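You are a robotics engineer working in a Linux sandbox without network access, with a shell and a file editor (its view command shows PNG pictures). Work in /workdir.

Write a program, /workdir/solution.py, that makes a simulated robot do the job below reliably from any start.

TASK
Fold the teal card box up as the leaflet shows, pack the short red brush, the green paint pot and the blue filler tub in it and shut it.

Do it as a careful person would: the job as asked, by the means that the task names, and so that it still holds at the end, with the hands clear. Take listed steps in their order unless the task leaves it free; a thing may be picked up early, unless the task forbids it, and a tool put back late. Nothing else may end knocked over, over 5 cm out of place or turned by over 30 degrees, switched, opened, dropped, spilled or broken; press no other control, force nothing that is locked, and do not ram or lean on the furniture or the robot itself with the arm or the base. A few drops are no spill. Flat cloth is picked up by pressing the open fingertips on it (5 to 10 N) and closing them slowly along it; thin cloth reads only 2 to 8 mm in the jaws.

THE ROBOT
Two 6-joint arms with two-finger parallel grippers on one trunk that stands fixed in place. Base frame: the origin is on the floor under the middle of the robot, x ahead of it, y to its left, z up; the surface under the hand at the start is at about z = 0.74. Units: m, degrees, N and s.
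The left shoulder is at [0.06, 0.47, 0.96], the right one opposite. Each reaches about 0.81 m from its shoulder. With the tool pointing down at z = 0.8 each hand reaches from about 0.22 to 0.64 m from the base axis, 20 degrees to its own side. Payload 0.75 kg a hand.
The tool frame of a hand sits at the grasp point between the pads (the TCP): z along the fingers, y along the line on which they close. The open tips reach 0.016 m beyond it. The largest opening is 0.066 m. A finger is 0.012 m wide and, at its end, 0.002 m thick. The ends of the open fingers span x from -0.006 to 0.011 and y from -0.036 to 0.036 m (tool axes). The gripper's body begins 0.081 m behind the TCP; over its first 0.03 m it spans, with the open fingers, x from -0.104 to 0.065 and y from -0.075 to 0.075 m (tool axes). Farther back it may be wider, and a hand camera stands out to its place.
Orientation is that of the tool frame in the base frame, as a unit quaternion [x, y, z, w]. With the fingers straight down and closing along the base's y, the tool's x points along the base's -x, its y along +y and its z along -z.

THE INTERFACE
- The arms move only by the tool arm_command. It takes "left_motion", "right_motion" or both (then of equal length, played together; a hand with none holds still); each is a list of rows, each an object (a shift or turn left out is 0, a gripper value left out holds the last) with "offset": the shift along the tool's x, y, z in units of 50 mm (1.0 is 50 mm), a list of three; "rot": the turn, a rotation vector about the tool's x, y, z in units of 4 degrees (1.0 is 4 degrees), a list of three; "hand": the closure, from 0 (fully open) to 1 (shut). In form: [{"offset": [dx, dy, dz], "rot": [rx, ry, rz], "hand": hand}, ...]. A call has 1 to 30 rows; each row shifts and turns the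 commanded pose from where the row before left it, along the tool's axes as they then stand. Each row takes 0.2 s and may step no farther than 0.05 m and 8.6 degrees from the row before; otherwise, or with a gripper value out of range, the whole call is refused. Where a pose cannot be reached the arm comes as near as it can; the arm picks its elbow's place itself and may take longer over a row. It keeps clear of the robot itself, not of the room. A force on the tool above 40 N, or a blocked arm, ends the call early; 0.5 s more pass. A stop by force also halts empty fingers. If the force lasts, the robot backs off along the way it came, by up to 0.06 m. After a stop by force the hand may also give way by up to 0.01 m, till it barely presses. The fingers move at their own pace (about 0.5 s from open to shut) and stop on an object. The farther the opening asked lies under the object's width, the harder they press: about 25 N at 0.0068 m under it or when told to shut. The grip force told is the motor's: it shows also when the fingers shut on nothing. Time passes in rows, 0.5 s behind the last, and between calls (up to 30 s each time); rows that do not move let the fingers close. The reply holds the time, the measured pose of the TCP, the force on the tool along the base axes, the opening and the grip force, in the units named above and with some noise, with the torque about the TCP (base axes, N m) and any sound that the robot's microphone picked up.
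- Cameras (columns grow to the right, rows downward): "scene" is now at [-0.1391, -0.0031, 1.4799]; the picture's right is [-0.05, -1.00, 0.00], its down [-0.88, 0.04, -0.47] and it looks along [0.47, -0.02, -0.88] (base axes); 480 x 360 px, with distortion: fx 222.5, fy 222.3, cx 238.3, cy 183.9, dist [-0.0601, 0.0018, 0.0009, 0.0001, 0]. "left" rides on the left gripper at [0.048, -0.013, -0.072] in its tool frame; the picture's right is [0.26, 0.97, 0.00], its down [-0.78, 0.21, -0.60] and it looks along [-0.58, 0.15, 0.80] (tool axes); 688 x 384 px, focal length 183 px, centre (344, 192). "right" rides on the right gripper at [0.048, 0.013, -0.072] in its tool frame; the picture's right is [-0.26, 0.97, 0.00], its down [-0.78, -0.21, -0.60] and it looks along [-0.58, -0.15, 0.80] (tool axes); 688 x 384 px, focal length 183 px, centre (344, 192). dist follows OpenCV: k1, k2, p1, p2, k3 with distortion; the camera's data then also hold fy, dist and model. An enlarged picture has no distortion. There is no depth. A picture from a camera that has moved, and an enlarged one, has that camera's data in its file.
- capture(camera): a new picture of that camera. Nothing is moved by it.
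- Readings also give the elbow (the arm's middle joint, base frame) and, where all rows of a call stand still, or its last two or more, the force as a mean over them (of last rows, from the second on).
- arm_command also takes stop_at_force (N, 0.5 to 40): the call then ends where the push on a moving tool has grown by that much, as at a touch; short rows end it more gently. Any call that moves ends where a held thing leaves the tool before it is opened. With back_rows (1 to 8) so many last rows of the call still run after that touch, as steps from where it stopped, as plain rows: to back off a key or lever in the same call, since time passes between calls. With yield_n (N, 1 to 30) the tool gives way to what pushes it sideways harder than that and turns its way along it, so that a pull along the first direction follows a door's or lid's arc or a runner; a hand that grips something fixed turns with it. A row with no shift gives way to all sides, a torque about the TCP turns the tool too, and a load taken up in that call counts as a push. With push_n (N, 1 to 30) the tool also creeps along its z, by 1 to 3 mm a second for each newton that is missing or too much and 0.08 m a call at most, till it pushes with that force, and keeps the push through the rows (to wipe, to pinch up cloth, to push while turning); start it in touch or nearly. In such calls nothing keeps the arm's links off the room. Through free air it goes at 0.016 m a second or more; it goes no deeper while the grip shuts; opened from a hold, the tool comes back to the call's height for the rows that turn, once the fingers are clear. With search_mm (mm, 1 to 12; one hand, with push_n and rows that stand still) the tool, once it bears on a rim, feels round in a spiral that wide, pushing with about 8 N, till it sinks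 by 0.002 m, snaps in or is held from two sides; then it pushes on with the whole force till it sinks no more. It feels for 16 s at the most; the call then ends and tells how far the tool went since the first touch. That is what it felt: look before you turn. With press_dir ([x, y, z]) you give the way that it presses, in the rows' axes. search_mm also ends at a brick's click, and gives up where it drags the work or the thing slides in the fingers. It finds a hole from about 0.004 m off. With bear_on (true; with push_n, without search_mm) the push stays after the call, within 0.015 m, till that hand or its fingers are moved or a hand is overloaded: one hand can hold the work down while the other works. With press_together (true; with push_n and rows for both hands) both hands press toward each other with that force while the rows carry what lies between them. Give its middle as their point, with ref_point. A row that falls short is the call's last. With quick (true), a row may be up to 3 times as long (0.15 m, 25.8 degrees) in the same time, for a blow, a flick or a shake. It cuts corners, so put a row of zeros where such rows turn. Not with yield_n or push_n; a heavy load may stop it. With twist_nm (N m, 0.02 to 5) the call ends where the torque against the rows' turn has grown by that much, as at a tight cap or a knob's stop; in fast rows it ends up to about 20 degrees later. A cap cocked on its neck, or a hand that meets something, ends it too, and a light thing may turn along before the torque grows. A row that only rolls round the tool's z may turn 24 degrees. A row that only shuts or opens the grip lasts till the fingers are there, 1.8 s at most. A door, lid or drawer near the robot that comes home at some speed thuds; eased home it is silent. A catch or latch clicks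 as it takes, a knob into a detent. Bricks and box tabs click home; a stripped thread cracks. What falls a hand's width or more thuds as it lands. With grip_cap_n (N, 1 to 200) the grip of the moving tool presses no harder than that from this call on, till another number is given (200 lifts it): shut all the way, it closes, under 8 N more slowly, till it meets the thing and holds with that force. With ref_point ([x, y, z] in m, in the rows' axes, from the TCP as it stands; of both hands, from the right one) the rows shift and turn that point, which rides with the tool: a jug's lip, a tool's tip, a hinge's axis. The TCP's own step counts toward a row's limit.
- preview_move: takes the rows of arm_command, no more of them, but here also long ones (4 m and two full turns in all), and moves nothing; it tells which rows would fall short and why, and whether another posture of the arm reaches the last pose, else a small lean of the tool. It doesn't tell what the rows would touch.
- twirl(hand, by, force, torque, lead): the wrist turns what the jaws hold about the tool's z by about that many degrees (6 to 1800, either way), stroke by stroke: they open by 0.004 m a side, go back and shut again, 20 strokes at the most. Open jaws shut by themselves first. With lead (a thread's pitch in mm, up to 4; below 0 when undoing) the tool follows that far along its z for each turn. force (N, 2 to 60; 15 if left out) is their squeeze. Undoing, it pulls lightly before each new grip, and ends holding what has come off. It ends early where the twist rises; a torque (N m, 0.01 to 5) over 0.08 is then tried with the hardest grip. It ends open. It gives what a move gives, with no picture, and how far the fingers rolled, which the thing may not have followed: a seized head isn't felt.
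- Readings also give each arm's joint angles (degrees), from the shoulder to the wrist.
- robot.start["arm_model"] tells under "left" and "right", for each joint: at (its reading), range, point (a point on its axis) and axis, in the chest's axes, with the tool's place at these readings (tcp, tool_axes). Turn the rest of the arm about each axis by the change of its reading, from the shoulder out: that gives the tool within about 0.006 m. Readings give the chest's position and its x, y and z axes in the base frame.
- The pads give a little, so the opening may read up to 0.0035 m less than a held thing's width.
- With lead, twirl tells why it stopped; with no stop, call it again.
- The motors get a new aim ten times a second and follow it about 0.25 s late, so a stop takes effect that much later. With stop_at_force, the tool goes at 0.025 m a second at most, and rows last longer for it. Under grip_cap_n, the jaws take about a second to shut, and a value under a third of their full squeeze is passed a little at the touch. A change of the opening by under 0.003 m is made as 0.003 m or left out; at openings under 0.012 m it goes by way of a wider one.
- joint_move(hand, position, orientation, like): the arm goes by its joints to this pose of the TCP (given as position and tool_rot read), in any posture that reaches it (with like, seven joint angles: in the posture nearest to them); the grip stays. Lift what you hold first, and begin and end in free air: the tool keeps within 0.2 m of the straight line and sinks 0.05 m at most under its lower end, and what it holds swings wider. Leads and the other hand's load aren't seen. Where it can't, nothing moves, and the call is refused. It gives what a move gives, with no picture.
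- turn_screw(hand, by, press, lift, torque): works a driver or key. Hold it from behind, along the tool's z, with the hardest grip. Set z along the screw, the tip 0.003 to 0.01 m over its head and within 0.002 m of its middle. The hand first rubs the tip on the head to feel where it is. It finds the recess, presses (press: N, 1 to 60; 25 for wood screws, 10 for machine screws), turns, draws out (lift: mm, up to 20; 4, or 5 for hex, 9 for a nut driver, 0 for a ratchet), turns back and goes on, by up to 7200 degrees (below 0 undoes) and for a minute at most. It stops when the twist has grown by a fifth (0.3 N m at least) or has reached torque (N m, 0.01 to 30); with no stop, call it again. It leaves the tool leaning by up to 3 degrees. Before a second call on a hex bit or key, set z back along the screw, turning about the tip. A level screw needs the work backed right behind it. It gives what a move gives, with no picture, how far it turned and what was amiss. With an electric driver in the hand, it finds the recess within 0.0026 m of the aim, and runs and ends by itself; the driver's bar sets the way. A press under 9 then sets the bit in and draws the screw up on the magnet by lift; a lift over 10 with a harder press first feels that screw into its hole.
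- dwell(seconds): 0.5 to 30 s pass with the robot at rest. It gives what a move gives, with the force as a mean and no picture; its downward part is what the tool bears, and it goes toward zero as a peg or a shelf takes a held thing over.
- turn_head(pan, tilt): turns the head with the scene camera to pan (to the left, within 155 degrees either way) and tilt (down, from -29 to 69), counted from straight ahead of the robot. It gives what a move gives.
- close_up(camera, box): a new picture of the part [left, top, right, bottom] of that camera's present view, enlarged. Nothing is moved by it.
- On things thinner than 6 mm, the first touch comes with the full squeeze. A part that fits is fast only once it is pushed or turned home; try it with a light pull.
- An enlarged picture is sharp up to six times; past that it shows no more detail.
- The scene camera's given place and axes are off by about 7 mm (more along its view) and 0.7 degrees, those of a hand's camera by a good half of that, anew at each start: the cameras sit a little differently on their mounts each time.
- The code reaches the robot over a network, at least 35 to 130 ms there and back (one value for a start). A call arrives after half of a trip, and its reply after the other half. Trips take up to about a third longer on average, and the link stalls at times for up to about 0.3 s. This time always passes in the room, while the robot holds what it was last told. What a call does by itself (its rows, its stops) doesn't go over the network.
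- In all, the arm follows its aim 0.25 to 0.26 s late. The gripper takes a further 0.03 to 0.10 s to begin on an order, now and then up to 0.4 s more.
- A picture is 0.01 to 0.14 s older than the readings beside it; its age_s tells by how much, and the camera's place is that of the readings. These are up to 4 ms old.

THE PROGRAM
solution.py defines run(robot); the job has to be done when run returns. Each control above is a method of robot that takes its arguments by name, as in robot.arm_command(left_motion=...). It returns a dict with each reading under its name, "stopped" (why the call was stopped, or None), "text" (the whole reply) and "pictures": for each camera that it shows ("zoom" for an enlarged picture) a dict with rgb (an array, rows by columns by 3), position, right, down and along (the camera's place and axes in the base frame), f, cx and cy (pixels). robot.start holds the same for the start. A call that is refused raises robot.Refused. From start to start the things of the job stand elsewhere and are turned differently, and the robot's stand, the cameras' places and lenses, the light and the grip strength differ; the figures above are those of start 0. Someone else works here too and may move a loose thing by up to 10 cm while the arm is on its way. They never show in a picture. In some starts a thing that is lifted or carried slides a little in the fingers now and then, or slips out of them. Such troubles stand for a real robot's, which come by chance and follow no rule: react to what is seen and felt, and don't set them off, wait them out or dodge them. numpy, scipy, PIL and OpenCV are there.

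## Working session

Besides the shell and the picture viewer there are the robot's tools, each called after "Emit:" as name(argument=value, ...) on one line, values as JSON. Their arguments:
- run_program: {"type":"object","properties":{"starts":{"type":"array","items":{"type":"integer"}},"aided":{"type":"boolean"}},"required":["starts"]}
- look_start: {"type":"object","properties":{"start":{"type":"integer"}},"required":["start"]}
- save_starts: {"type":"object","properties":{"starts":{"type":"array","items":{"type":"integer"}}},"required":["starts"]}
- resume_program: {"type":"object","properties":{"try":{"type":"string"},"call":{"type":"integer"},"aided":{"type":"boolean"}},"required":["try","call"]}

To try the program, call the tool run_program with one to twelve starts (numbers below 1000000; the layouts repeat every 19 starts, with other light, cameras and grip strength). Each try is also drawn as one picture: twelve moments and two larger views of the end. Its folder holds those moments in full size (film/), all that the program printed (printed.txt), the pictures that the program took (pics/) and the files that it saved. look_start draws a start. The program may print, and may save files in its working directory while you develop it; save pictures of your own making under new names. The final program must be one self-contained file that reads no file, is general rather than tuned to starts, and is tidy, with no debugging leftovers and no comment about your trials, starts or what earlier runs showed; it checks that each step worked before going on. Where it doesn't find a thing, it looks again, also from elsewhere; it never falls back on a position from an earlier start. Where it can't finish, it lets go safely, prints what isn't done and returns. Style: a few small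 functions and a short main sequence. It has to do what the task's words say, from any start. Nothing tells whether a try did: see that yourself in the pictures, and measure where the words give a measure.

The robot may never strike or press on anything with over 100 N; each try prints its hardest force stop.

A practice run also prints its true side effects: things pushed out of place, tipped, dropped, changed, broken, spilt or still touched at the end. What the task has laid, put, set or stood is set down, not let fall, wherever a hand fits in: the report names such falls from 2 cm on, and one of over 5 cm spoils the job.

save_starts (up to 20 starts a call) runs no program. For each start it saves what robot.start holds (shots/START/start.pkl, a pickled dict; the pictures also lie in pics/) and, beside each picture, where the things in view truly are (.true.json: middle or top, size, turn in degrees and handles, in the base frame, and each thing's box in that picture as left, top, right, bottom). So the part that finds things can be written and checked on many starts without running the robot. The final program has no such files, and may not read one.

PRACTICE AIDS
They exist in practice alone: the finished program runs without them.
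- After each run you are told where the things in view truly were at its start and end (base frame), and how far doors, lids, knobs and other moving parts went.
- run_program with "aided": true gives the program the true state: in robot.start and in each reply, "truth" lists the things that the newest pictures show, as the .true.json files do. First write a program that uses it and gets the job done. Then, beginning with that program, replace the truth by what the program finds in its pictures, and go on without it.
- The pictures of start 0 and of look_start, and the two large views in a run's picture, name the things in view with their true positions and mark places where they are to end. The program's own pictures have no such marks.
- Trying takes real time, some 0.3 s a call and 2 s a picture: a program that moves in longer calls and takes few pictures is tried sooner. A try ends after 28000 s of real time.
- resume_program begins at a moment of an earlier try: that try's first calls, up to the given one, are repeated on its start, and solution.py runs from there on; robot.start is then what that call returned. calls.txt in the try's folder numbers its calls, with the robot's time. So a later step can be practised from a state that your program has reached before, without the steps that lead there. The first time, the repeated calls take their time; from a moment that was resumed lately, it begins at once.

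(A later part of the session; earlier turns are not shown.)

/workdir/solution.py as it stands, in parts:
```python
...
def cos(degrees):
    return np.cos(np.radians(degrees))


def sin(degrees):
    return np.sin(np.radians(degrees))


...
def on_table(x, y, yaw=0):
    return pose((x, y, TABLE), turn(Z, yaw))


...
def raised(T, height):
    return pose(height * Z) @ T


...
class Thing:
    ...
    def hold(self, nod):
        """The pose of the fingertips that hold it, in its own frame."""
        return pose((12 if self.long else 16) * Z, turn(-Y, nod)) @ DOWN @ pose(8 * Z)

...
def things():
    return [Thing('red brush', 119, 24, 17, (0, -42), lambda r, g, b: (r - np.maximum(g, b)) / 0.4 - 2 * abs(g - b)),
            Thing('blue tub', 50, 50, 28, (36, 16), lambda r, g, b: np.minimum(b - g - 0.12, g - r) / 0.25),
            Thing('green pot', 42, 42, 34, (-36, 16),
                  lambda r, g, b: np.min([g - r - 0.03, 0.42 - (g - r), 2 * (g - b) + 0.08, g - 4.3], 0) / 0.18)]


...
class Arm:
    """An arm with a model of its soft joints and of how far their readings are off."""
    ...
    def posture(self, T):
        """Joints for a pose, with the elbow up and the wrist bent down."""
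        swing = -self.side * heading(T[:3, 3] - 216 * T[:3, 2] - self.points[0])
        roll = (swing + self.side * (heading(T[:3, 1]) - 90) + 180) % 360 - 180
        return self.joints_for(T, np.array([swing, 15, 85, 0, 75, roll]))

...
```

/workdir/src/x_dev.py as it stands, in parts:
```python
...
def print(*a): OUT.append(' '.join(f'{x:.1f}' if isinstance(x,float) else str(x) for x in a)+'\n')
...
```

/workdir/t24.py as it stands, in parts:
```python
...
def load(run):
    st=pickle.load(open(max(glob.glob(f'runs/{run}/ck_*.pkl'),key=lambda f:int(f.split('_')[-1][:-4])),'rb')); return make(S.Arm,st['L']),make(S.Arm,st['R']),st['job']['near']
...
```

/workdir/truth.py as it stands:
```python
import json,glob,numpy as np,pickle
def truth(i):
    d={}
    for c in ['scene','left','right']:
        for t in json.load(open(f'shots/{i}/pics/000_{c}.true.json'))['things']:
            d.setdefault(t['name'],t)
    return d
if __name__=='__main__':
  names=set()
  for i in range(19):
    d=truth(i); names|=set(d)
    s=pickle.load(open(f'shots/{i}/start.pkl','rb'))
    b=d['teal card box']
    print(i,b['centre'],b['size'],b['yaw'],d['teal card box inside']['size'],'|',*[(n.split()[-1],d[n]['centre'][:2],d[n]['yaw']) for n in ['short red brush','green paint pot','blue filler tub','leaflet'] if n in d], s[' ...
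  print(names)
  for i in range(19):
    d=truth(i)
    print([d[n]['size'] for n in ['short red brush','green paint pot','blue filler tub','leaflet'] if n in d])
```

```bash
cd /workdir && cat src/a_geo.py; cat dry.py | head -120; ls
```

```text
"""Fold a flat card box up, pack three things in it and shut it.

The head's camera follows the box with a model of its panels, and the hands' cameras tell how far the arms' readings are
off. Card springs back, so each crease is bent past its mark and held there. Each step is checked with the hands clear.
"""
import re
from contextlib import suppress
from itertools import cycle

import cv2
import numpy as np
from scipy.ndimage import map_coordinates
from scipy.optimize import least_squares
from scipy.spatial import ConvexHull
from scipy.spatial.transform import Rotation


class Trouble(Exception):
    """A move or a step did not come off."""


# ---------------------------------------------------------------- geometry (mm, degrees)

TABLE = 740.0
X, Y, Z = np.eye(3)


def cos(degrees):
    return np.cos(np.radians(degrees))


def sin(degrees):
    return np.sin(np.radians(degrees))


def unit(v):
    return np.asarray(v, float) / np.linalg.norm(v, axis=-1, keepdims=True)


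def heading(v):
    return np.degrees(np.arctan2(v[1], v[0]))


def turn(axis, degrees):
    return Rotation.from_rotvec(np.asarray(axis, float) * np.radians(degrees)).as_matrix()


def rotvec(R):
    return Rotation.from_matrix(R).as_rotvec(degrees=True)


def orthonormal(R):
    U, _, V = np.linalg.svd(R)
    return U @ V


def pose(p=(0, 0, 0), R=np.eye(3)):
    T = np.eye(4)
    T[:3, :3], T[:3, 3] = R, p
    return T


def on_table(x, y, yaw=0):
    return pose((x, y, TABLE), turn(Z, yaw))


def about(point, axis, degrees):
    R = turn(axis, degrees)
    return pose(point - R @ np.asarray(point, float), R)


def aim(p, fingers, closing):
    z = unit(fingers)
    y = unit(closing - z * (z @ closing))
    return pose(p, np.array([np.cross(y, z), y, z]).T)


def inv(T):
    return pose(-T[:3, :3].T @ T[:3, 3], T[:3, :3].T)


def apply(T, P):
    return np.asarray(P, float) @ T[:3, :3].T + T[:3, 3]


def nudge(x):
    return pose(x[:3], turn(x[3:6], 1))


def raised(T, height):
    return pose(height * Z) @ T


def difference(A, B):
    return np.r_[B[:3, 3] - A[:3, 3], rotvec(B[:3, :3] @ A[:3, :3].T)]


def distance(A, B):
    return np.linalg.norm(B[:3, 3] - A[:3, 3])


def between(A, B, t):
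    d = difference(A, B) * t
    return pose(A[:3, 3] + d[:3], turn(d[3:], 1) @ A[:3, :3])


def line(A, B, step, swing=6):
    n = int(max(distance(A, B) / step, np.linalg.norm(difference(A, B)[3:]) / swing)) + 1
    return [between(A, B, (i + 1) / n) for i in range(n)]


def keyed(*keys):
    """Rows of numbers running evenly from key to key; each key but the first begins with its count of rows."""
    rows = [np.array(keys[0], float)]
    for count, *key in keys[1:]:
        rows += list(np.linspace(rows[-1], key, count + 1)[1:])
    return rows


#!/usr/bin/env python3
"""dry.py start [-v]: kinematic run of solution.py with clearance checks per call"""
import sys,pickle,numpy as np
from scipy.spatial import cKDTree
from scipy.spatial.transform import Rotation
import solution as S
from truth import truth
def cube(x,y,s,d=8):
    g=[np.linspace(a,b,max(2,int((b-a)/d)+1)) for a,b in (x,y,s)]; P=np.stack(np.meshgrid(*g,indexing='ij'),-1)
    m=np.ones(P.shape[:3],bool); m[1:-1,1:-1,1:-1]=0; return P[m]*[1,1,-1]
def body(side): return np.vstack([cube((-25,25),(-75,75),(97,125)),cube((15,63),(-25-13*side,25-13*side),(72,115)),cube((-107,0),(-25,25),(122,170)),cube((-30,30),(-35,35),(125,240))])
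BODY={1:body(1),-1:body(-1)}
def fingers(gap):
    P=[]
    for s in np.arange(0,97,4.):
        w=min(5+.3*s,25); t=min(2+.38*s,30)
        for x in np.linspace(-w,w,5):
            for y in (0,t): P+=[(x,gap/2+y,-s),(x,-gap/2-y,-s)]
    return np.array(P)
def box_cloud(box):
    out={}
    for n,(_,_,_,o) in S.PANELS.items():
        o=np.array(o,np.float32); g=np.stack(np.meshgrid(np.arange(o[:,0].min(),o[:,0].max(),5),np.arange(o[:,1].min(),o[:,1].max(),5)),-1).reshape(-1,2)
        g=np.array([p for p in g if S.cv2.pointPolygonTest(o,(float(p[0]),float(p[1])),False)>=0]+[a+(b-a)*t for a,b in zip(o,np.roll(o,1,0)) for t in np.linspace(0,1,20)])
        out[n]=np.c_[g,np.full(len(g),1.4)]
    return out
CLOUD=box_cloud(None)
class Fake:
    Refused=RuntimeError
    def __init__(s,n):
        s.start=pickle.load(open(f'shots/{n}/start.pkl','rb')); s.start['truth']=list(truth(n).values()); s.steps=[]; s.t=0; s.arms={}; s.gap={'left':66,'right':66}; s.n=0
    def reply(s):
        r={'stopped':None,'time_s':s.t,'text':'','heard':'click'}
        for n,a in s.arms.items():
            T=a.chain(a.aimed)[0]@S.inv(S.TIP)
            r.update({n+'_position':T[:3,3]/1000,n+'_tool_rot':Rotation.from_matrix(T[:3,:3]).as_quat(),n+'_joint angles':np.insert(a.aimed,2,0),n+'_finger_gap':max(s.gap[n],HELD[n])/1000,n+'_contact_force':[0,0,0],n+'_grip_force':0})
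        return r
    def arm_command(s,**k):
        s.t+=0.7+0.2*max(len(v) for a,v in k.items() if a.endswith('motion'))
        if s.steps:
            W={}
            def low(k,v,info=''):
                if k not in W or v<W[k][0]: W[k]=(v,info)
            box=DEV[0].box; cl={n:S.apply(box.panel(n),P) for n,P in CLOUD.items()}; names=np.concatenate([[n]*len(P) for n,P in cl.items()]); tree=cKDTree(np.vstack(list(cl.values())))
            for a,T,gap,q in s.steps[::-1][::1 if len(s.steps)<8 else 3][::-1]:
                if gap is not None: s.gap[a.name]=gap
                B=S.apply(T,BODY[a.side]); F=S.apply(T,fingers(s.gap[a.name])); o=s.arms['left' if a.name=='right' else 'right']; O=S.apply(o.goal,np.vstack([BODY[o.side],fingers(s.gap[o.name])])); A=np.vstack([B,F])
                low('hands',cKDTree(O).query(A)[0].min()); low('platform',np.maximum(A[:,0]-175,A[:,2]-833).min()); low('table',B[:,2].min()-740)
                dd,ii=tree.query(B); low('body-box',dd.min(),names[ii[dd.argmin()]])
                for t in DEV[0].things:
                    if t.T is not None and t is not DEV[0].carried: low('thing',np.maximum(np.linalg.norm(A[:,None,:2]-t.spine(t.T),axis=-1).min(1)-t.width/2,A[:,2]-t.T[2,3]-t.height).min(),t.name)
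                dd,ii=STAND.query(A); low('leaflet',dd.min(),str(STAND.data[ii[dd.argmin()]].round()))
                low('reach',600-np.linalg.norm(T[:3,3]-216*T[:3,2]-[60,470*a.side,960])); low('J5',min(q[4],126-q[4])); low('J46',175-max(abs(q[3]),abs(q[5]))); low('maxx',600-A[A[:,2]<900,0].max(initial=0))
            lim=dict(hands=11,platform=18,table=15,reach=8,J5=13,J46=8,maxx=-999,thing=5,leaflet=14); lim['body-box']=8
            bad={k:v for k,v in W.items() if v[0]<lim[k] or '-v' in sys.argv}
            import inspect
            if bad: S.print('  !!',a.name,'/'.join(f'{f.function}:{f.lineno}' for f in inspect.stack()[3:8] if f.function not in('follow','against','ensure','work','act','<module>')),' '.join(f'{k}={v[0]:.0f}{v[1]}' for k,v in bad.items()),'q',q.round())
        for a,T,gap,q in s.steps:
            if gap is not None: s.gap[a.name]=gap
        s.steps=[]; return s.reply()
    def joint_move(s,**k): s.t+=2; return s.reply()
    def turn_head(s,**k): return s.reply()
    def dwell(s,seconds): s.t+=seconds; return s.reply()
    def capture(s,camera): return {'pictures':{camera:s.start['pictures'][camera]}}
    def close_up(s,camera,box): return {'pictures':{'zoom':s.start['pictures'][camera]}}
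DEV=[]; N=int(sys.argv[1]); fake=Fake(N); S.RESUME=None; S.STOP=99; TR=truth(N); HELD={'left':0,'right':0}
def stand(x,y,yaw):
    P=[(-85+150*t,v,265*t) for t in np.linspace(0,1,50) for v in np.linspace(-210,210,70)]+[(-85+a*162+b*107,v,195*b) for a in np.linspace(0,1,25) for b in np.linspace(0,1-a,25) for v in(-120,120)]+[(u,v,2) for u in np.linspace(-96,96,20) for v in np.linspace(-210,210,60)]
    return S.apply(S.on_table(x,y,yaw+90),P)
LF=pickle.load(open('stands.pkl','rb')).get(N%19,{}).get(False,(700,50,-90))
STAND=cKDTree(np.vstack([stand(*LF),stand(*{17:(576,-330),5:(576,-530),9:(576,-530),4:(626,-360)}.get(N%19,(LF[0]-20,-450)),90)]))
old=S.Arm.command_for
def cf(a,step):
    r=old(a,step); fake.steps.append((a,step.T,step.gap,a.aimed)); return r
S.Arm.command_for=cf
D=S.Dev
def bearings(d):
    fake.arms={'left':d.L,'right':d.R}; d.clear_hands(); d.box.T=S.true_box(TR).T; pic=S.Picture(fake.start['pictures']['scene']); fit=S.locate_camera(pic,pic.T,d.box,(8,5,3,2,2))
    if fit: pic.T=fit[0]
    d.near,d.left=S.table_edges(pic); S.print('edges',d.near,d.left)
    for t in d.things: q=TR[S.ITEM[t.name]]; t.T=S.on_table(*np.array(q['centre'][:2])*1000,q['yaw'])
D.get_bearings=bearings
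for n in 'look glance rep snap mark find'.split(): setattr(D,n,lambda *a,**k:None)
D.inspect=lambda d,*n:d.box.angle[n[0]]; D.inspect_lid=lambda d:d.box.angle['lid']+d.box.angle['back wall']; S.measure=lambda *a:None; S.Thing.find=lambda *a:None; S.Arm.picture=S.Arm.find_mount=lambda a:None; D.measured=lambda *a:None; S.Arm.calibrate=lambda a,b:a.views.append(0); D.recentre=lambda d:None
_c,_g,_a=D.carry,D.grip_wall,D.astride
def carry(d,thing,T,nod,to):
    S.print('   carry',thing.name,T[:2,3],S.heading(T[:3,0]),'nod',nod,'->',to[:2,3]); HELD['left']=thing.width-1; d.carried=thing; _c(d,thing,T,nod,to); d.carried=None; thing.T=to; HELD['left']=0
def grip(d,arm,*a): HELD[arm.name]=3; h=_g(d,arm,*a); HELD[arm.name]=0; return h
def astride(d,arm,wall,lid,*a):
    d.box.angle.update({'back wall':max(wall,41),'lid':lid}); return _a(d,arm,wall,lid,*a)
D.carry,D.grip_wall,D.astride,D.carried=carry,grip,astride,None
d=D(fake); DEV.append(d); fake.arms={'left':d.L,'right':d.R}
try: S.work(d)
except Exception:
    import traceback; S.print(traceback.format_exc()[-700:])
O=[l for l in S.OUT if not l.startswith(('left e','right e','hand sees','span'))]; O=[l for l,m in zip(O,O[1:]+['==']) if not(l.strip().startswith('==') and not m.startswith('  !!'))]
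print('#####',N); print(''.join(l for l in dict.fromkeys(O) if '-c' in sys.argv or not l.startswith(('   carry','edges')))[:4000],'time',round(fake.t))
C0.pkl
__pycache__
an1.py
an10.py
an11.py
an2.py
an3.py
an4.py
an5.py
an6.py
an7.py
an8.py
an9.py
bi
cases.pkl
dev.py
dry.py
e.py
e2.py
ev1.py
ev2.py
ev3.py
ev4.py
ev5.py
ev6.py
exp
geo.py
kin.py
lib.py
mk
mont.py
o
old
oo
pics
rect.py
runs
shots
sides.pkl
sm
solution.py
src
srch.py
stands.pkl
start0
sub.py
t1.py
t10.py
t11.py
t12.py
t13.py
t14.py
t15.py
t16.py
t17.py
t18.py
t19.py
t2.py
t20.py
t21.py
t22.py
t23.py
t24.py
t25.py
t26.py
t27.py
t3.py
t30.py
t31.py
t32.py
t33.py
t34.py
t35.py
t36.py
t37.py
t38.py
t39.py
t4.py
t5.py
t6.py
t7.py
t8.py
t9.py
top.py
truth.py
tv.py
v
vis.py
```

```bash
cd /workdir && head -60 runs/075_start248/calls.txt | cut -c1-200 | tail -25; ls shots | sort -n | tr '\n' ' '
```

```text
36 59.5 s close_up
37 63.8 s arm_command
38 63.9 s capture
39 68.6 s arm_command
40 68.7 s close_up
41 73.0 s arm_command
42 73.0 s capture
43 77.7 s arm_command
44 77.8 s close_up
45 78.0 s close_up
46 82.3 s arm_command
47 82.3 s capture
48 87.0 s arm_command
49 87.8 s joint_move
50 88.7 s joint_move
51 88.7 s close_up
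52 93.0 s arm_command
53 93.1 s capture
54 97.8 s arm_command
55 97.9 s close_up
56 102.2 s arm_command
57 102.3 s capture
58 107.0 s arm_command
59 107.0 s close_up
60 111.3 s arm_command
0 1 2 3 4 5 6 7 8 9 10 11 12 13 14 15 16 17 18 19 20 21 22 23 24 25 26 27 28 29 30 31 32 33 34 35 36 37 38 39 40 41 42 43 44 45 46 47 48 49 50 51 52 53 54 55 56 57 58 100 101 102 103 104 105 106 107 108 109 110 111 112 113 114 115 116 117 118 119 120 121 122 123 124 125 126 127 128 129 130 131 132 133 134 135 136 137 138 139 
```

Emit:
save_starts(starts=[248,267,286,305,324,343,362,381])

```text
shots/248: start.pkl, pics/000_scene.true.json, pics/000_right.true.json, pics/000_left.true.json
shots/267: start.pkl, pics/000_scene.true.json, pics/000_right.true.json, pics/000_left.true.json
shots/286: start.pkl, pics/000_scene.true.json, pics/000_right.true.json, pics/000_left.true.json
shots/305: start.pkl, pics/000_scene.true.json, pics/000_right.true.json, pics/000_left.true.json
shots/324: start.pkl, pics/000_scene.true.json, pics/000_right.true.json, pics/000_left.true.json
shots/343: start.pkl, pics/000_scene.true.json, pics/000_right.true.json, pics/000_left.true.json
shots/362: start.pkl, pics/000_scene.true.json, pics/000_right.true.json, pics/000_left.true.json
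shots/381: start.pkl, pics/000_scene.true.json, pics/000_right.true.json, pics/000_left.true.json
```

```bash
cd /workdir && cat > t40.py <<'E'
import pickle,numpy as np,glob,os
import solution as S
from truth import truth
np.set_printoptions(precision=1,suppress=True,linewidth=200)
for n in sorted(int(os.path.basename(d)) for d in glob.glob('shots/*')):
    if n%19 in(1,):
        T=truth(n); print(n,{k[:12]:(np.array(v['centre'][:2])*1000).round().tolist()+[v['yaw']] for k,v in T.items() if k in('teal card box','short red brush','green paint pot','blue filler tub') or 'leaflet' in k})
class R: pass
r=R(); r.start=pickle.load(open('shots/248/start.pkl','rb'))
L=S.Arm(r,'left'); print(L.points,L.range)
th=S.things()[2]
for nod in 20,28,38:
  for yaw in range(-100,21,20):
    T=S.on_table(552,-46,yaw)@th.hold(nod)
    o=[]
    for h in 55,0:
        try: o.append(L.posture(S.raised(T,h)).round())
        except S.Trouble as e: o.append('X')
    print(nod,yaw,round(np.linalg.norm(T[:3,3]-216*T[:3,2]-L.points[1])),o)
E
python3 t40.py
```

```text
1 {'teal card bo': [436.0, -287.0, 176.0], 'short red br': [428.0, 90.0, -137.0], 'green paint ': [549.0, -44.0, 83.0], 'blue filler ': [458.0, -15.0, -176.0]}
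20 {'teal card bo': [436.0, -287.0, 176.0], 'short red br': [428.0, 90.0, -137.0], 'green paint ': [549.0, -44.0, 83.0], 'blue filler ': [458.0, -15.0, -176.0]}
39 {'teal card bo': [436.0, -287.0, 176.0], 'short red br': [428.0, 90.0, -137.0], 'green paint ': [549.0, -44.0, 83.0], 'blue filler ': [458.0, -15.0, -176.0]}
58 {'teal card bo': [436.0, -287.0, 176.0], 'short red br': [428.0, 90.0, -137.0], 'green paint ': [549.0, -44.0, 83.0], 'blue filler ': [458.0, -15.0, -176.0]}
115 {'teal card bo': [436.0, -287.0, 176.0], 'short red br': [428.0, 90.0, -137.0], 'green paint ': [549.0, -44.0, 83.0], 'blue filler ': [458.0, -15.0, -176.0]}
134 {'teal card bo': [436.0, -287.0, 176.0], 'short red br': [428.0, 90.0, -137.0], 'green paint ': [549.0, -44.0, 83.0], 'blue filler ': [458.0, -15.0, -176.0]}
248 {'teal card bo': [436.0, -287.0, 176.0], 'short red br': [428.0, 90.0, -137.0], 'green paint ': [549.0, -44.0, 83.0], 'blue filler ': [458.0, -15.0, -176.0]}
267 {'teal card bo': [436.0, -287.0, 176.0], 'short red br': [428.0, 90.0, -137.0], 'green paint ': [549.0, -44.0, 83.0], 'blue filler ': [458.0, -15.0, -176.0], 'leaflet': [676.0, -530.0, 90.0]}
286 {'teal card bo': [436.0, -287.0, 176.0], 'short red br': [428.0, 90.0, -137.0], 'green paint ': [549.0, -44.0, 83.0], 'blue filler ': [458.0, -15.0, -176.0]}
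305 {'teal card bo': [436.0, -287.0, 176.0], 'short red br': [428.0, 90.0, -137.0], 'green paint ': [549.0, -44.0, 83.0], 'blue filler ': [458.0, -15.0, -176.0]}
324 {'teal card bo': [436.0, -287.0, 176.0], 'short red br': [428.0, 90.0, -137.0], 'green paint ': [549.0, -44.0, 83.0], 'blue filler ': [458.0, -15.0, -176.0]}
343 {'teal card bo': [436.0, -287.0, 176.0], 'short red br': [428.0, 90.0, -137.0], 'green paint ': [549.0, -44.0, 83.0], 'blue filler ': [458.0, -15.0, -176.0]}
362 {'teal card bo': [436.0, -287.0, 176.0], 'short red br': [428.0, 90.0, -137.0], 'green paint ': [549.0, -44.0, 83.0], 'blue filler ': [458.0, -15.0, -176.0]}
381 {'teal card bo': [436.0, -287.0, 176.0], 'short red br': [428.0, 90.0, -137.0], 'green paint ': [549.0, -44.0, 83.0], 'blue filler ': [458.0, -15.0, -176.0]}
[[  60.   470.   911.9]
 [  60.   470.   959.9]
 [ 182.6  290.9 1175.4]
 [ 295.6  125.9 1171.7]
 [ 352.1   43.4 1169.9]
 [ 350.6   45.4 1065.2]] [[-175.  175.]
 [-104.   70.]
 [   2.  178.]
 [-175.  175.]
 [-105.  126.]
 [-175.  175.]]
20 -100 673 ['X', 'X']
20 -80 655 ['X', 'X']
20 -60 644 ['X', 'X']
20 -40 642 ['X', 'X']
20 -20 650 ['X', 'X']
20 0 666 ['X', 'X']
20 20 688 ['X', 'X']
28 -100 660 ['X', 'X']
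28 -80 634 ['X', 'X']
28 -60 619 ['X', 'X']
28 -40 616 ['X', 'X']
28 -20 627 ['X', 'X']
28 0 650 ['X', 'X']
28 20 680 ['X', 'X']
38 -100 647 ['X', 'X']
38 -80 612 ['X', 'X']
38 -60 591 [array([ 43.,  65.,  36.,  15.,  43., -24.]), 'X']
38 -40 587 [array([48., 63., 39., -7., 40., 12.]), array([48., 69., 38., -8., 35., 13.])]
38 -20 602 ['X', 'X']
38 0 633 ['X', 'X']
38 20 673 ['X', 'X']
```

```bash
cd /workdir && cat > t41.py <<'E'
import pickle,numpy as np
import solution as S
np.set_printoptions(precision=1,suppress=True,linewidth=200)
class R: pass
r=R(); r.start=pickle.load(open('shots/248/start.pkl','rb'))
L=S.Arm(r,'left'); th=S.things()[2]
for nod in 0,20,28,38,45,48:
  o=[]
  for d in 550,560,570,580,590:
    rr=np.sqrt(d**2-(740+16-8*S.cos(nod)+216*S.cos(nod)-960)**2)+208*S.sin(nod)
    T=S.on_table(60+rr*S.cos(-46),470+rr*S.sin(-46),-46)@th.hold(nod)
    try: o.append((round(rr),L.posture(T).round(1)[1]))
    except S.Trouble: o.append((round(rr),'X'))
  print(nod,round((T[:3,3]-216*T[:3,2])[2]),[(a,str(b)) for a,b in o])
E
python3 t41.py; ./mk 99; sed -i 's/S.STOP=99/S.STOP=int(__import__("os").environ.get("STOP",99))/' dry.py; time (for n in 1 2 3 4 5 6 7 8 9 10 11 12 13 14 15 16 17 18 0; do echo $n; done | xargs -P2 -I{} sh -c 'STOP=2 ./dry.py {} -c > /tmp/before_{}.txt 2>&1'); for n in $(seq 0 18); do grep -v "^edges\|==\|time" /tmp/before_$n.txt | cut -c1-170; done
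```

```text
0 964 [(550, '54.4'), (560, '56.8'), (570, '59.5'), (580, '62.6'), (590, '66.5')]
20 951 [(621, '55.6'), (631, '58.0'), (641, '60.7'), (651, '63.7'), (661, '67.6')]
28 940 [(647, '56.8'), (657, '59.1'), (667, '61.8'), (677, '64.8'), (687, '68.7')]
38 920 [(677, '58.7'), (687, '61.0'), (697, '63.6'), (707, '66.6'), (717, 'X')]
45 903 [(694, '60.4'), (704, '62.7'), (714, '65.2'), (724, '68.2'), (734, 'X')]
48 895 [(701, '61.2'), (711, '63.4'), (721, '66.0'), (731, '68.9'), (741, 'X')]
##### 0
   carry green pot [413. 160.] 0.0 nod 6.6 -> [274. 266.]
pin height 3.0
Traceback (most recent call last):
  File "/workdir/./dry.py", line 93, in <module>
    try: S.work(d)
         ~~~~~~^^^
  File "/workdir/solution.py", line 1509, in work
    job.fold('far side')
    ~~~~~~~~^^^^^^^^^^^^
  File "/workdir/solution.py", line 1425, in fold
    self.ensure(f'folding the {name} up', act, done, 9)
    ~~~~~~~~~~~^^^^^^^^^^^^^^^^^^^^^^^^^^^^^^^^^^^^^^^^
  File "/workdir/solution.py", line 1595, in ensure
    if s.count>STOP: raise Halt
                     ^^^^^^^^^^
solution.Halt

##### 1
   carry green pot [549. -44.] -60.0 nod 38 -> [429. 260.]
  !! left go:623/carry:1291/carry:87 thing=5blue tub q [ 44.  69.  38.  17.  37. -27.]
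  !! left carry:1293/carry:87 thing=5blue tub q [ 44.  69.  38.  17.  37. -27.]
  !! left go:623/carry:1296/carry:87 J5=12 q [ 41.  21. 127. -86.  24. 120.]
   carry red brush [428.  90.] 43.0 nod 9.6 -> [328. 260.]
   carry blue tub [458. -15.] -20.0 nod 20.0 -> [498. 260.]
pin height 2.0
pin height 3.0
Traceback (most recent call last):
  File "/workdir/./dry.py", line 93, in <module>
    try: S.work(d)
         ~~~~~~^^^
  File "/workdir/solution.py", line 1509, in work
    job.fold('far side')
    ~~~~~~~~^^^^^^^^^^^^
  File "/workdir/solution.py", line 1425, in fold
    self.ensure(f'folding the {name} up', act, done, 9)
    ~~~~~~~~~~~^^^^^^^^^^^^^^^^^^^^^^^^^^^^^^^^^^^^^^^^
  File "/workdir/solution.py", line 1595, in ensure
    if s.count>STOP: raise Halt
                     ^^^^^^^^^^
solution.Halt

##### 2
   carry green pot [490. -18.] -40.0 nod 20.0 -> [288. 266.]
  !! left go:623/put_down:1280/carry:1304/carry:87 platform=17 q [ 52.  14. 141. -51.  20. 100.]
  !! left go:623/put_down:1280/carry:1304/carry:87 platform=17 q [ 52.  15. 141. -55.  19. 104.]
  !! left go:623/put_down:1280/carry:1304/carry:87 platform=17 q [ 52.  17. 141. -59.  18. 108.]
  !! left put_down:1283/carry:1304/carry:87 platform=17 q [ 52.   5. 140. -36.  27.  83.]
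   carry red brush [313.  47.] -13.0 nod 0.0 -> [388. 266.]
   carry blue tub [442.  51.] 0.0 nod 19.0 -> [490.4 260. ]
pin height 2.0
pin height 3.0
Traceback (most recent call last):
  File "/workdir/./dry.py", line 93, in <module>
    try: S.work(d)
         ~~~~~~^^^
  File "/workdir/solution.py", line 1509, in work
    job.fold('far side')
    ~~~~~~~~^^^^^^^^^^^^
  File "/workdir/solution.py", line 1425, in fold
    self.ensure(f'folding the {name} up', act, done, 9)
    ~~~~~~~~~~~^^^^^^^^^^^^^^^^^^^^^^^^^^^^^^^^^^^^^^^^
  File "/workdir/solution.py", line 1595, in ensure
    if s.count>STOP: raise Halt
                     ^^^^^^^^^^
solution.Halt

##### 3
   carry red brush [455. 165.] 23.0 nod 15.0 -> [436.5 266. ]
   carry green pot [558.  84.] 0.0 nod 20.0 -> [336. 266.]
pin height 2.0
pin height -1.0
Traceback (most recent call last):
  File "/workdir/./dry.py", line 93, in <module>
    try: S.work(d)
         ~~~~~~^^^
  File "/workdir/solution.py", line 1509, in work
    job.fold('far side')
    ~~~~~~~~^^^^^^^^^^^^
  File "/workdir/solution.py", line 1425, in fold
    self.ensure(f'folding the {name} up', act, done, 9)
    ~~~~~~~~~~~^^^^^^^^^^^^^^^^^^^^^^^^^^^^^^^^^^^^^^^^
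  File "/workdir/solution.py", line 1595, in ensure
    if s.count>STOP: raise Halt
                     ^^^^^^^^^^
solution.Halt

##### 4
   carry green pot [284. 169.] 0.0 nod 0.0 -> [274. 236.]
pin height 2.0
pin height -1.0
Traceback (most recent call last):
  File "/workdir/./dry.py", line 93, in <module>
    try: S.work(d)
         ~~~~~~^^^
  File "/workdir/solution.py", line 1509, in work
    job.fold('far side')
    ~~~~~~~~^^^^^^^^^^^^
  File "/workdir/solution.py", line 1425, in fold
    self.ensure(f'folding the {name} up', act, done, 9)
    ~~~~~~~~~~~^^^^^^^^^^^^^^^^^^^^^^^^^^^^^^^^^^^^^^^^
  File "/workdir/solution.py", line 1595, in ensure
    if s.count>STOP: raise Halt
                     ^^^^^^^^^^
solution.Halt

##### 5
   carry green pot [342. 218.] 0.0 nod 0.0 -> [274. 260.]
   carry red brush [331.  39.] -85.0 nod 0.0 -> [376. 260.]
   carry blue tub [415.  49.] 0.0 nod 19.4 -> [479. 260.]
pin height 2.0
pin height 3.0
Traceback (most recent call last):
  File "/workdir/./dry.py", line 93, in <module>
    try: S.work(d)
         ~~~~~~^^^
  File "/workdir/solution.py", line 1509, in work
    job.fold('far side')
    ~~~~~~~~^^^^^^^^^^^^
  File "/workdir/solution.py", line 1425, in fold
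    self.ensure(f'folding the {name} up', act, done, 9)
    ~~~~~~~~~~~^^^^^^^^^^^^^^^^^^^^^^^^^^^^^^^^^^^^^^^^
  File "/workdir/solution.py", line 1595, in ensure
    if s.count>STOP: raise Halt
                     ^^^^^^^^^^
solution.Halt

##### 6
   carry blue tub [469. 218.] 0.0 nod 20.0 -> [492. 266.]
   carry green pot [315. 193.] 0.0 nod 0.0 -> [292. 266.]
   carry red brush [418.  25.] -34.0 nod 7.6 -> [388. 242.]
pin height 2.0
pin height 3.0
Traceback (most recent call last):
  File "/workdir/./dry.py", line 93, in <module>
    try: S.work(d)
         ~~~~~~^^^
  File "/workdir/solution.py", line 1509, in work
    job.fold('far side')
    ~~~~~~~~^^^^^^^^^^^^
  File "/workdir/solution.py", line 1425, in fold
    self.ensure(f'folding the {name} up', act, done, 9)
    ~~~~~~~~~~~^^^^^^^^^^^^^^^^^^^^^^^^^^^^^^^^^^^^^^^^
  File "/workdir/solution.py", line 1595, in ensure
    if s.count>STOP: raise Halt
                     ^^^^^^^^^^
solution.Halt

##### 7
   carry red brush [359. 228.] 42.0 nod 0.0 -> [376. 266.]
   carry green pot [399.  72.] 0.0 nod 3.8 -> [274. 266.]
   carry blue tub [319.  57.] 0.0 nod 19.0 -> [478.4 260. ]
pin height 3.0
Traceback (most recent call last):
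  File "/workdir/./dry.py", line 93, in <module>
    try: S.work(d)
         ~~~~~~^^^
  File "/workdir/solution.py", line 1509, in work
    job.fold('far side')
    ~~~~~~~~^^^^^^^^^^^^
  File "/workdir/solution.py", line 1425, in fold
    self.ensure(f'folding the {name} up', act, done, 9)
    ~~~~~~~~~~~^^^^^^^^^^^^^^^^^^^^^^^^^^^^^^^^^^^^^^^^
  File "/workdir/solution.py", line 1595, in ensure
    if s.count>STOP: raise Halt
                     ^^^^^^^^^^
solution.Halt

##### 8
   carry green pot [550. 143.] 0.0 nod 20.0 -> [288. 266.]
  !! left go:623/put_down:1280/carry:1304/carry:87 platform=17 q [ 52.  14. 141. -51.  20. 100.]
  !! left go:623/put_down:1280/carry:1304/carry:87 platform=17 q [ 52.  15. 141. -55.  19. 104.]
  !! left go:623/put_down:1280/carry:1304/carry:87 platform=17 q [ 52.  17. 141. -59.  18. 108.]
  !! left put_down:1283/carry:1304/carry:87 platform=17 q [ 52.   5. 140. -36.  27.  84.]
   carry blue tub [322. 141.] 0.0 nod 20.0 -> [504. 314.]
pin height 3.0
pin height -1.0
Traceback (most recent call last):
  File "/workdir/./dry.py", line 93, in <module>
    try: S.work(d)
         ~~~~~~^^^
  File "/workdir/solution.py", line 1509, in work
    job.fold('far side')
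    ~~~~~~~~^^^^^^^^^^^^
  File "/workdir/solution.py", line 1425, in fold
    self.ensure(f'folding the {name} up', act, done, 9)
    ~~~~~~~~~~~^^^^^^^^^^^^^^^^^^^^^^^^^^^^^^^^^^^^^^^^
  File "/workdir/solution.py", line 1595, in ensure
    if s.count>STOP: raise Halt
                     ^^^^^^^^^^
solution.Halt

##### 9
   carry red brush [339. 183.] -23.0 nod 0.0 -> [376. 260.]
   carry green pot [348.  70.] 20.0 nod 0.0 -> [274. 260.]
   carry blue tub [343.  -7.] 0.0 nod 19.0 -> [478.4 254. ]
pin height 2.0
pin height 3.0
Traceback (most recent call last):
  File "/workdir/./dry.py", line 93, in <module>
    try: S.work(d)
         ~~~~~~^^^
  File "/workdir/solution.py", line 1509, in work
    job.fold('far side')
    ~~~~~~~~^^^^^^^^^^^^
  File "/workdir/solution.py", line 1425, in fold
    self.ensure(f'folding the {name} up', act, done, 9)
    ~~~~~~~~~~~^^^^^^^^^^^^^^^^^^^^^^^^^^^^^^^^^^^^^^^^
  File "/workdir/solution.py", line 1595, in ensure
    if s.count>STOP: raise Halt
                     ^^^^^^^^^^
solution.Halt

##### 10
   carry red brush [450. 161.] -93.0 nod 14.0 -> [387. 266.]
   carry green pot [294.  62.] 0.0 nod 0.0 -> [286. 266.]
   carry blue tub [485.  38.] 0.0 nod 20.0 -> [492. 266.]
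pin height 2.0
pin height 3.0
Traceback (most recent call last):
  File "/workdir/./dry.py", line 93, in <module>
    try: S.work(d)
         ~~~~~~^^^
  File "/workdir/solution.py", line 1509, in work
    job.fold('far side')
    ~~~~~~~~^^^^^^^^^^^^
  File "/workdir/solution.py", line 1425, in fold
    self.ensure(f'folding the {name} up', act, done, 9)
    ~~~~~~~~~~~^^^^^^^^^^^^^^^^^^^^^^^^^^^^^^^^^^^^^^^^
  File "/workdir/solution.py", line 1595, in ensure
    if s.count>STOP: raise Halt
                     ^^^^^^^^^^
solution.Halt

##### 11
   carry blue tub [350. 255.] -40.0 nod 19.0 -> [472.4 266. ]
  !! left go:623/carry:1291/carry:87 J5=8 q [ 36.  20. 133.  10.   8. -14.]
  !! left carry:1293/carry:87 J5=8 q [ 36.  20. 133.  10.   8. -14.]
  !! left go:623/carry:1296/carry:87 J5=11 q [ 30.  26. 107. -18.  31.  45.]
   carry red brush [307. 168.] 33.0 nod 0.0 -> [370. 260.]
   carry green pot [398.  83.] 0.0 nod 3.6 -> [274. 284.]
pin height 3.0
Traceback (most recent call last):
  File "/workdir/./dry.py", line 93, in <module>
    try: S.work(d)
         ~~~~~~^^^
  File "/workdir/solution.py", line 1509, in work
    job.fold('far side')
    ~~~~~~~~^^^^^^^^^^^^
  File "/workdir/solution.py", line 1425, in fold
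    self.ensure(f'folding the {name} up', act, done, 9)
    ~~~~~~~~~~~^^^^^^^^^^^^^^^^^^^^^^^^^^^^^^^^^^^^^^^^
  File "/workdir/solution.py", line 1595, in ensure
    if s.count>STOP: raise Halt
                     ^^^^^^^^^^
solution.Halt

##### 12
   carry blue tub [498. 192.] 0.0 nod 20.0 -> [474. 266.]
   carry green pot [318. 134.] 0.0 nod 0.0 -> [274. 266.]
   carry red brush [439. 121.] 2.0 nod 11.8 -> [371.7 254. ]
pin height 3.0
pin height -1.0
Traceback (most recent call last):
  File "/workdir/./dry.py", line 93, in <module>
    try: S.work(d)
         ~~~~~~^^^
  File "/workdir/solution.py", line 1509, in work
    job.fold('far side')
    ~~~~~~~~^^^^^^^^^^^^
  File "/workdir/solution.py", line 1425, in fold
    self.ensure(f'folding the {name} up', act, done, 9)
    ~~~~~~~~~~~^^^^^^^^^^^^^^^^^^^^^^^^^^^^^^^^^^^^^^^^
  File "/workdir/solution.py", line 1595, in ensure
    if s.count>STOP: raise Halt
                     ^^^^^^^^^^
solution.Halt

##### 13
   carry red brush [351. 240.] -40.0 nod 0.0 -> [370. 266.]
   carry blue tub [454. 214.] 0.0 nod 19.0 -> [478.4 266. ]
   carry green pot [451. 106.] 0.0 nod 14.2 -> [279.3 230. ]
  !! left go:623/put_down:1280/carry:1304/carry:87 platform=17 q [ 55.  19. 133. -31.  22.  83.]
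  !! left put_down:1283/carry:1304/carry:87 platform=17 q [ 55.   9. 132. -22.  32.  72.]
pin height 2.0
pin height 3.0
Traceback (most recent call last):
  File "/workdir/./dry.py", line 93, in <module>
    try: S.work(d)
         ~~~~~~^^^
  File "/workdir/solution.py", line 1509, in work
    job.fold('far side')
    ~~~~~~~~^^^^^^^^^^^^
  File "/workdir/solution.py", line 1425, in fold
    self.ensure(f'folding the {name} up', act, done, 9)
    ~~~~~~~~~~~^^^^^^^^^^^^^^^^^^^^^^^^^^^^^^^^^^^^^^^^
  File "/workdir/solution.py", line 1595, in ensure
    if s.count>STOP: raise Halt
                     ^^^^^^^^^^
solution.Halt

##### 14
   carry red brush [347. 243.] -28.0 nod 1.6 -> [388. 266.]
   carry green pot [540. 153.] 0.0 nod 20.0 -> [288. 266.]
  !! left go:623/put_down:1280/carry:1304/carry:87 platform=17 q [ 52.  14. 141. -51.  20. 100.]
  !! left go:623/put_down:1280/carry:1304/carry:87 platform=17 q [ 52.  15. 141. -55.  19. 104.]
  !! left go:623/put_down:1280/carry:1304/carry:87 platform=17 q [ 52.  17. 141. -59.  18. 108.]
  !! left put_down:1283/carry:1304/carry:87 platform=17 q [ 52.   5. 140. -36.  27.  84.]
   carry blue tub [320. 125.] 0.0 nod 20.0 -> [492. 266.]
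pin height 3.0
Traceback (most recent call last):
  File "/workdir/./dry.py", line 93, in <module>
    try: S.work(d)
         ~~~~~~^^^
  File "/workdir/solution.py", line 1509, in work
    job.fold('far side')
    ~~~~~~~~^^^^^^^^^^^^
  File "/workdir/solution.py", line 1425, in fold
    self.ensure(f'folding the {name} up', act, done, 9)
    ~~~~~~~~~~~^^^^^^^^^^^^^^^^^^^^^^^^^^^^^^^^^^^^^^^^
  File "/workdir/solution.py", line 1595, in ensure
    if s.count>STOP: raise Halt
                     ^^^^^^^^^^
solution.Halt

##### 15
   carry red brush [445. 223.] 40.0 nod 13.0 -> [373.5 266. ]
   carry green pot [389.  54.] 0.0 nod 1.8 -> [274. 266.]
   carry blue tub [291. 141.] 0.0 nod 19.0 -> [478.4 266. ]
pin height 2.0
pin height 3.0
Traceback (most recent call last):
  File "/workdir/./dry.py", line 93, in <module>
    try: S.work(d)
         ~~~~~~^^^
  File "/workdir/solution.py", line 1509, in work
    job.fold('far side')
    ~~~~~~~~^^^^^^^^^^^^
  File "/workdir/solution.py", line 1425, in fold
    self.ensure(f'folding the {name} up', act, done, 9)
    ~~~~~~~~~~~^^^^^^^^^^^^^^^^^^^^^^^^^^^^^^^^^^^^^^^^
  File "/workdir/solution.py", line 1595, in ensure
    if s.count>STOP: raise Halt
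                     ^^^^^^^^^^
solution.Halt

##### 16
   carry blue tub [436. 201.] 0.0 nod 19.0 -> [472.4 260. ]
   carry green pot [444.  54.] 0.0 nod 12.8 -> [277.2 260. ]
  !! left go:623/put_down:1280/carry:1304/carry:87 platform=17 q [ 50.  17. 138. -30.  20.  78.]
  !! left put_down:1283/carry:1304/carry:87 platform=17 q [ 50.   6. 137. -19.  31.  66.]
putting the red brush aside: there is no room for the red brush
laying the blank ready: putting the red brush aside
Traceback (most recent call last):
  File "/workdir/./dry.py", line 93, in <module>
    try: S.work(d)
         ~~~~~~^^^
  File "/workdir/solution.py", line 1509, in work
    job.fold('far side')
    ~~~~~~~~^^^^^^^^^^^^
  File "/workdir/solution.py", line 1425, in fold
    self.ensure(f'folding the {name} up', act, done, 9)
    ~~~~~~~~~~~^^^^^^^^^^^^^^^^^^^^^^^^^^^^^^^^^^^^^^^^
  File "/workdir/solution.py", line 1595, in ensure
    if s.count>STOP: raise Halt
                     ^^^^^^^^^^
solution.Halt

##### 17
  !! right clear_hands:761/bearings:78/get_ready:1397 reach=5 q [ 12. -16. 130.   0.  67.  12.]
  !! right clear_hands:761/calibrate:888/<lambda>:1398 leaflet=3[ 511. -205. 1005.] q [ 12. -16. 130.   0.  67.  12.]
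   carry red brush [398. 197.] 30.0 nod 3.6 -> [376. 248.]
pin height 3.0
Traceback (most recent call last):
  File "/workdir/./dry.py", line 93, in <module>
    try: S.work(d)
         ~~~~~~^^^
  File "/workdir/solution.py", line 1509, in work
    job.fold('far side')
    ~~~~~~~~^^^^^^^^^^^^
  File "/workdir/solution.py", line 1425, in fold
    self.ensure(f'folding the {name} up', act, done, 9)
    ~~~~~~~~~~~^^^^^^^^^^^^^^^^^^^^^^^^^^^^^^^^^^^^^^^^
  File "/workdir/solution.py", line 1595, in ensure
    if s.count>STOP: raise Halt
                     ^^^^^^^^^^
solution.Halt

##### 18
   carry blue tub [388. 102.] 0.0 nod 19.0 -> [484.4 332. ]
  !! left put_down:1283/carry:1304/carry:87 thing=3green pot q [ 21.  22. 112. -14.  29.  32.]
pin height 3.0
Traceback (most recent call last):
  File "/workdir/./dry.py", line 93, in <module>
    try: S.work(d)
         ~~~~~~^^^
  File "/workdir/solution.py", line 1509, in work
    job.fold('far side')
    ~~~~~~~~^^^^^^^^^^^^
  File "/workdir/solution.py", line 1425, in fold
    self.ensure(f'folding the {name} up', act, done, 9)
    ~~~~~~~~~~~^^^^^^^^^^^^^^^^^^^^^^^^^^^^^^^^^^^^^^^^
  File "/workdir/solution.py", line 1595, in ensure
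    if s.count>STOP: raise Halt
                     ^^^^^^^^^^
solution.Halt

real	1m41.691s
user	3m15.416s
sys	0m0.911s
```

```bash
cd /workdir && for n in $(seq 0 18); do echo -n "$n "; grep "^edges" /tmp/before_$n.txt; done; for d in runs/07[014]_start* runs/06[6-8]_start*; do s=${d##*start}; if [ $((s%19)) = 16 ]; then echo $d; grep -h "recentred\|no room\|found.*\(pot\|tub\|brush\)" $d/out.txt | cut -c1-150 | head -14; fi; done 2>/dev/null | head -60; grep -l "no room" runs/*/out.txt runs/*/printed.txt 2>/dev/null
```

```text
0 edges 231.0 452.0
1 edges 246.0 299.0
2 edges 231.0 347.0
3 edges 294.0 401.0
4 edges 231.0 494.0
5 edges 234.0 299.0
6 edges 249.0 347.0
7 edges 231.0 350.0
8 edges 246.0 449.0
9 edges 231.0 299.0
10 edges 246.0 350.0
11 edges 231.0 404.0
12 edges 234.0 347.0
13 edges 231.0 401.0
14 edges 246.0 449.0
15 edges 231.0 347.0
16 edges 231.0 299.0
17 edges 231.0 494.0
18 edges 228.0 401.0
runs/070_start206
recentred [-9.8  7.7] edges 242.2 297.7 [-9.5  0.5  0. ]
recentred [-4.2 -3.5] edges 238.0 294.1 [-5.3  4.   0. ]
runs/071_start206
recentred [-8.7  7.1] edges 243.3 297.1 [-10.8   0.9   0. ]
recentred [-4.4 -2.9] edges 239.0 294.1 [-6.4  3.9  0. ]
runs/060_start66/out.txt
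```

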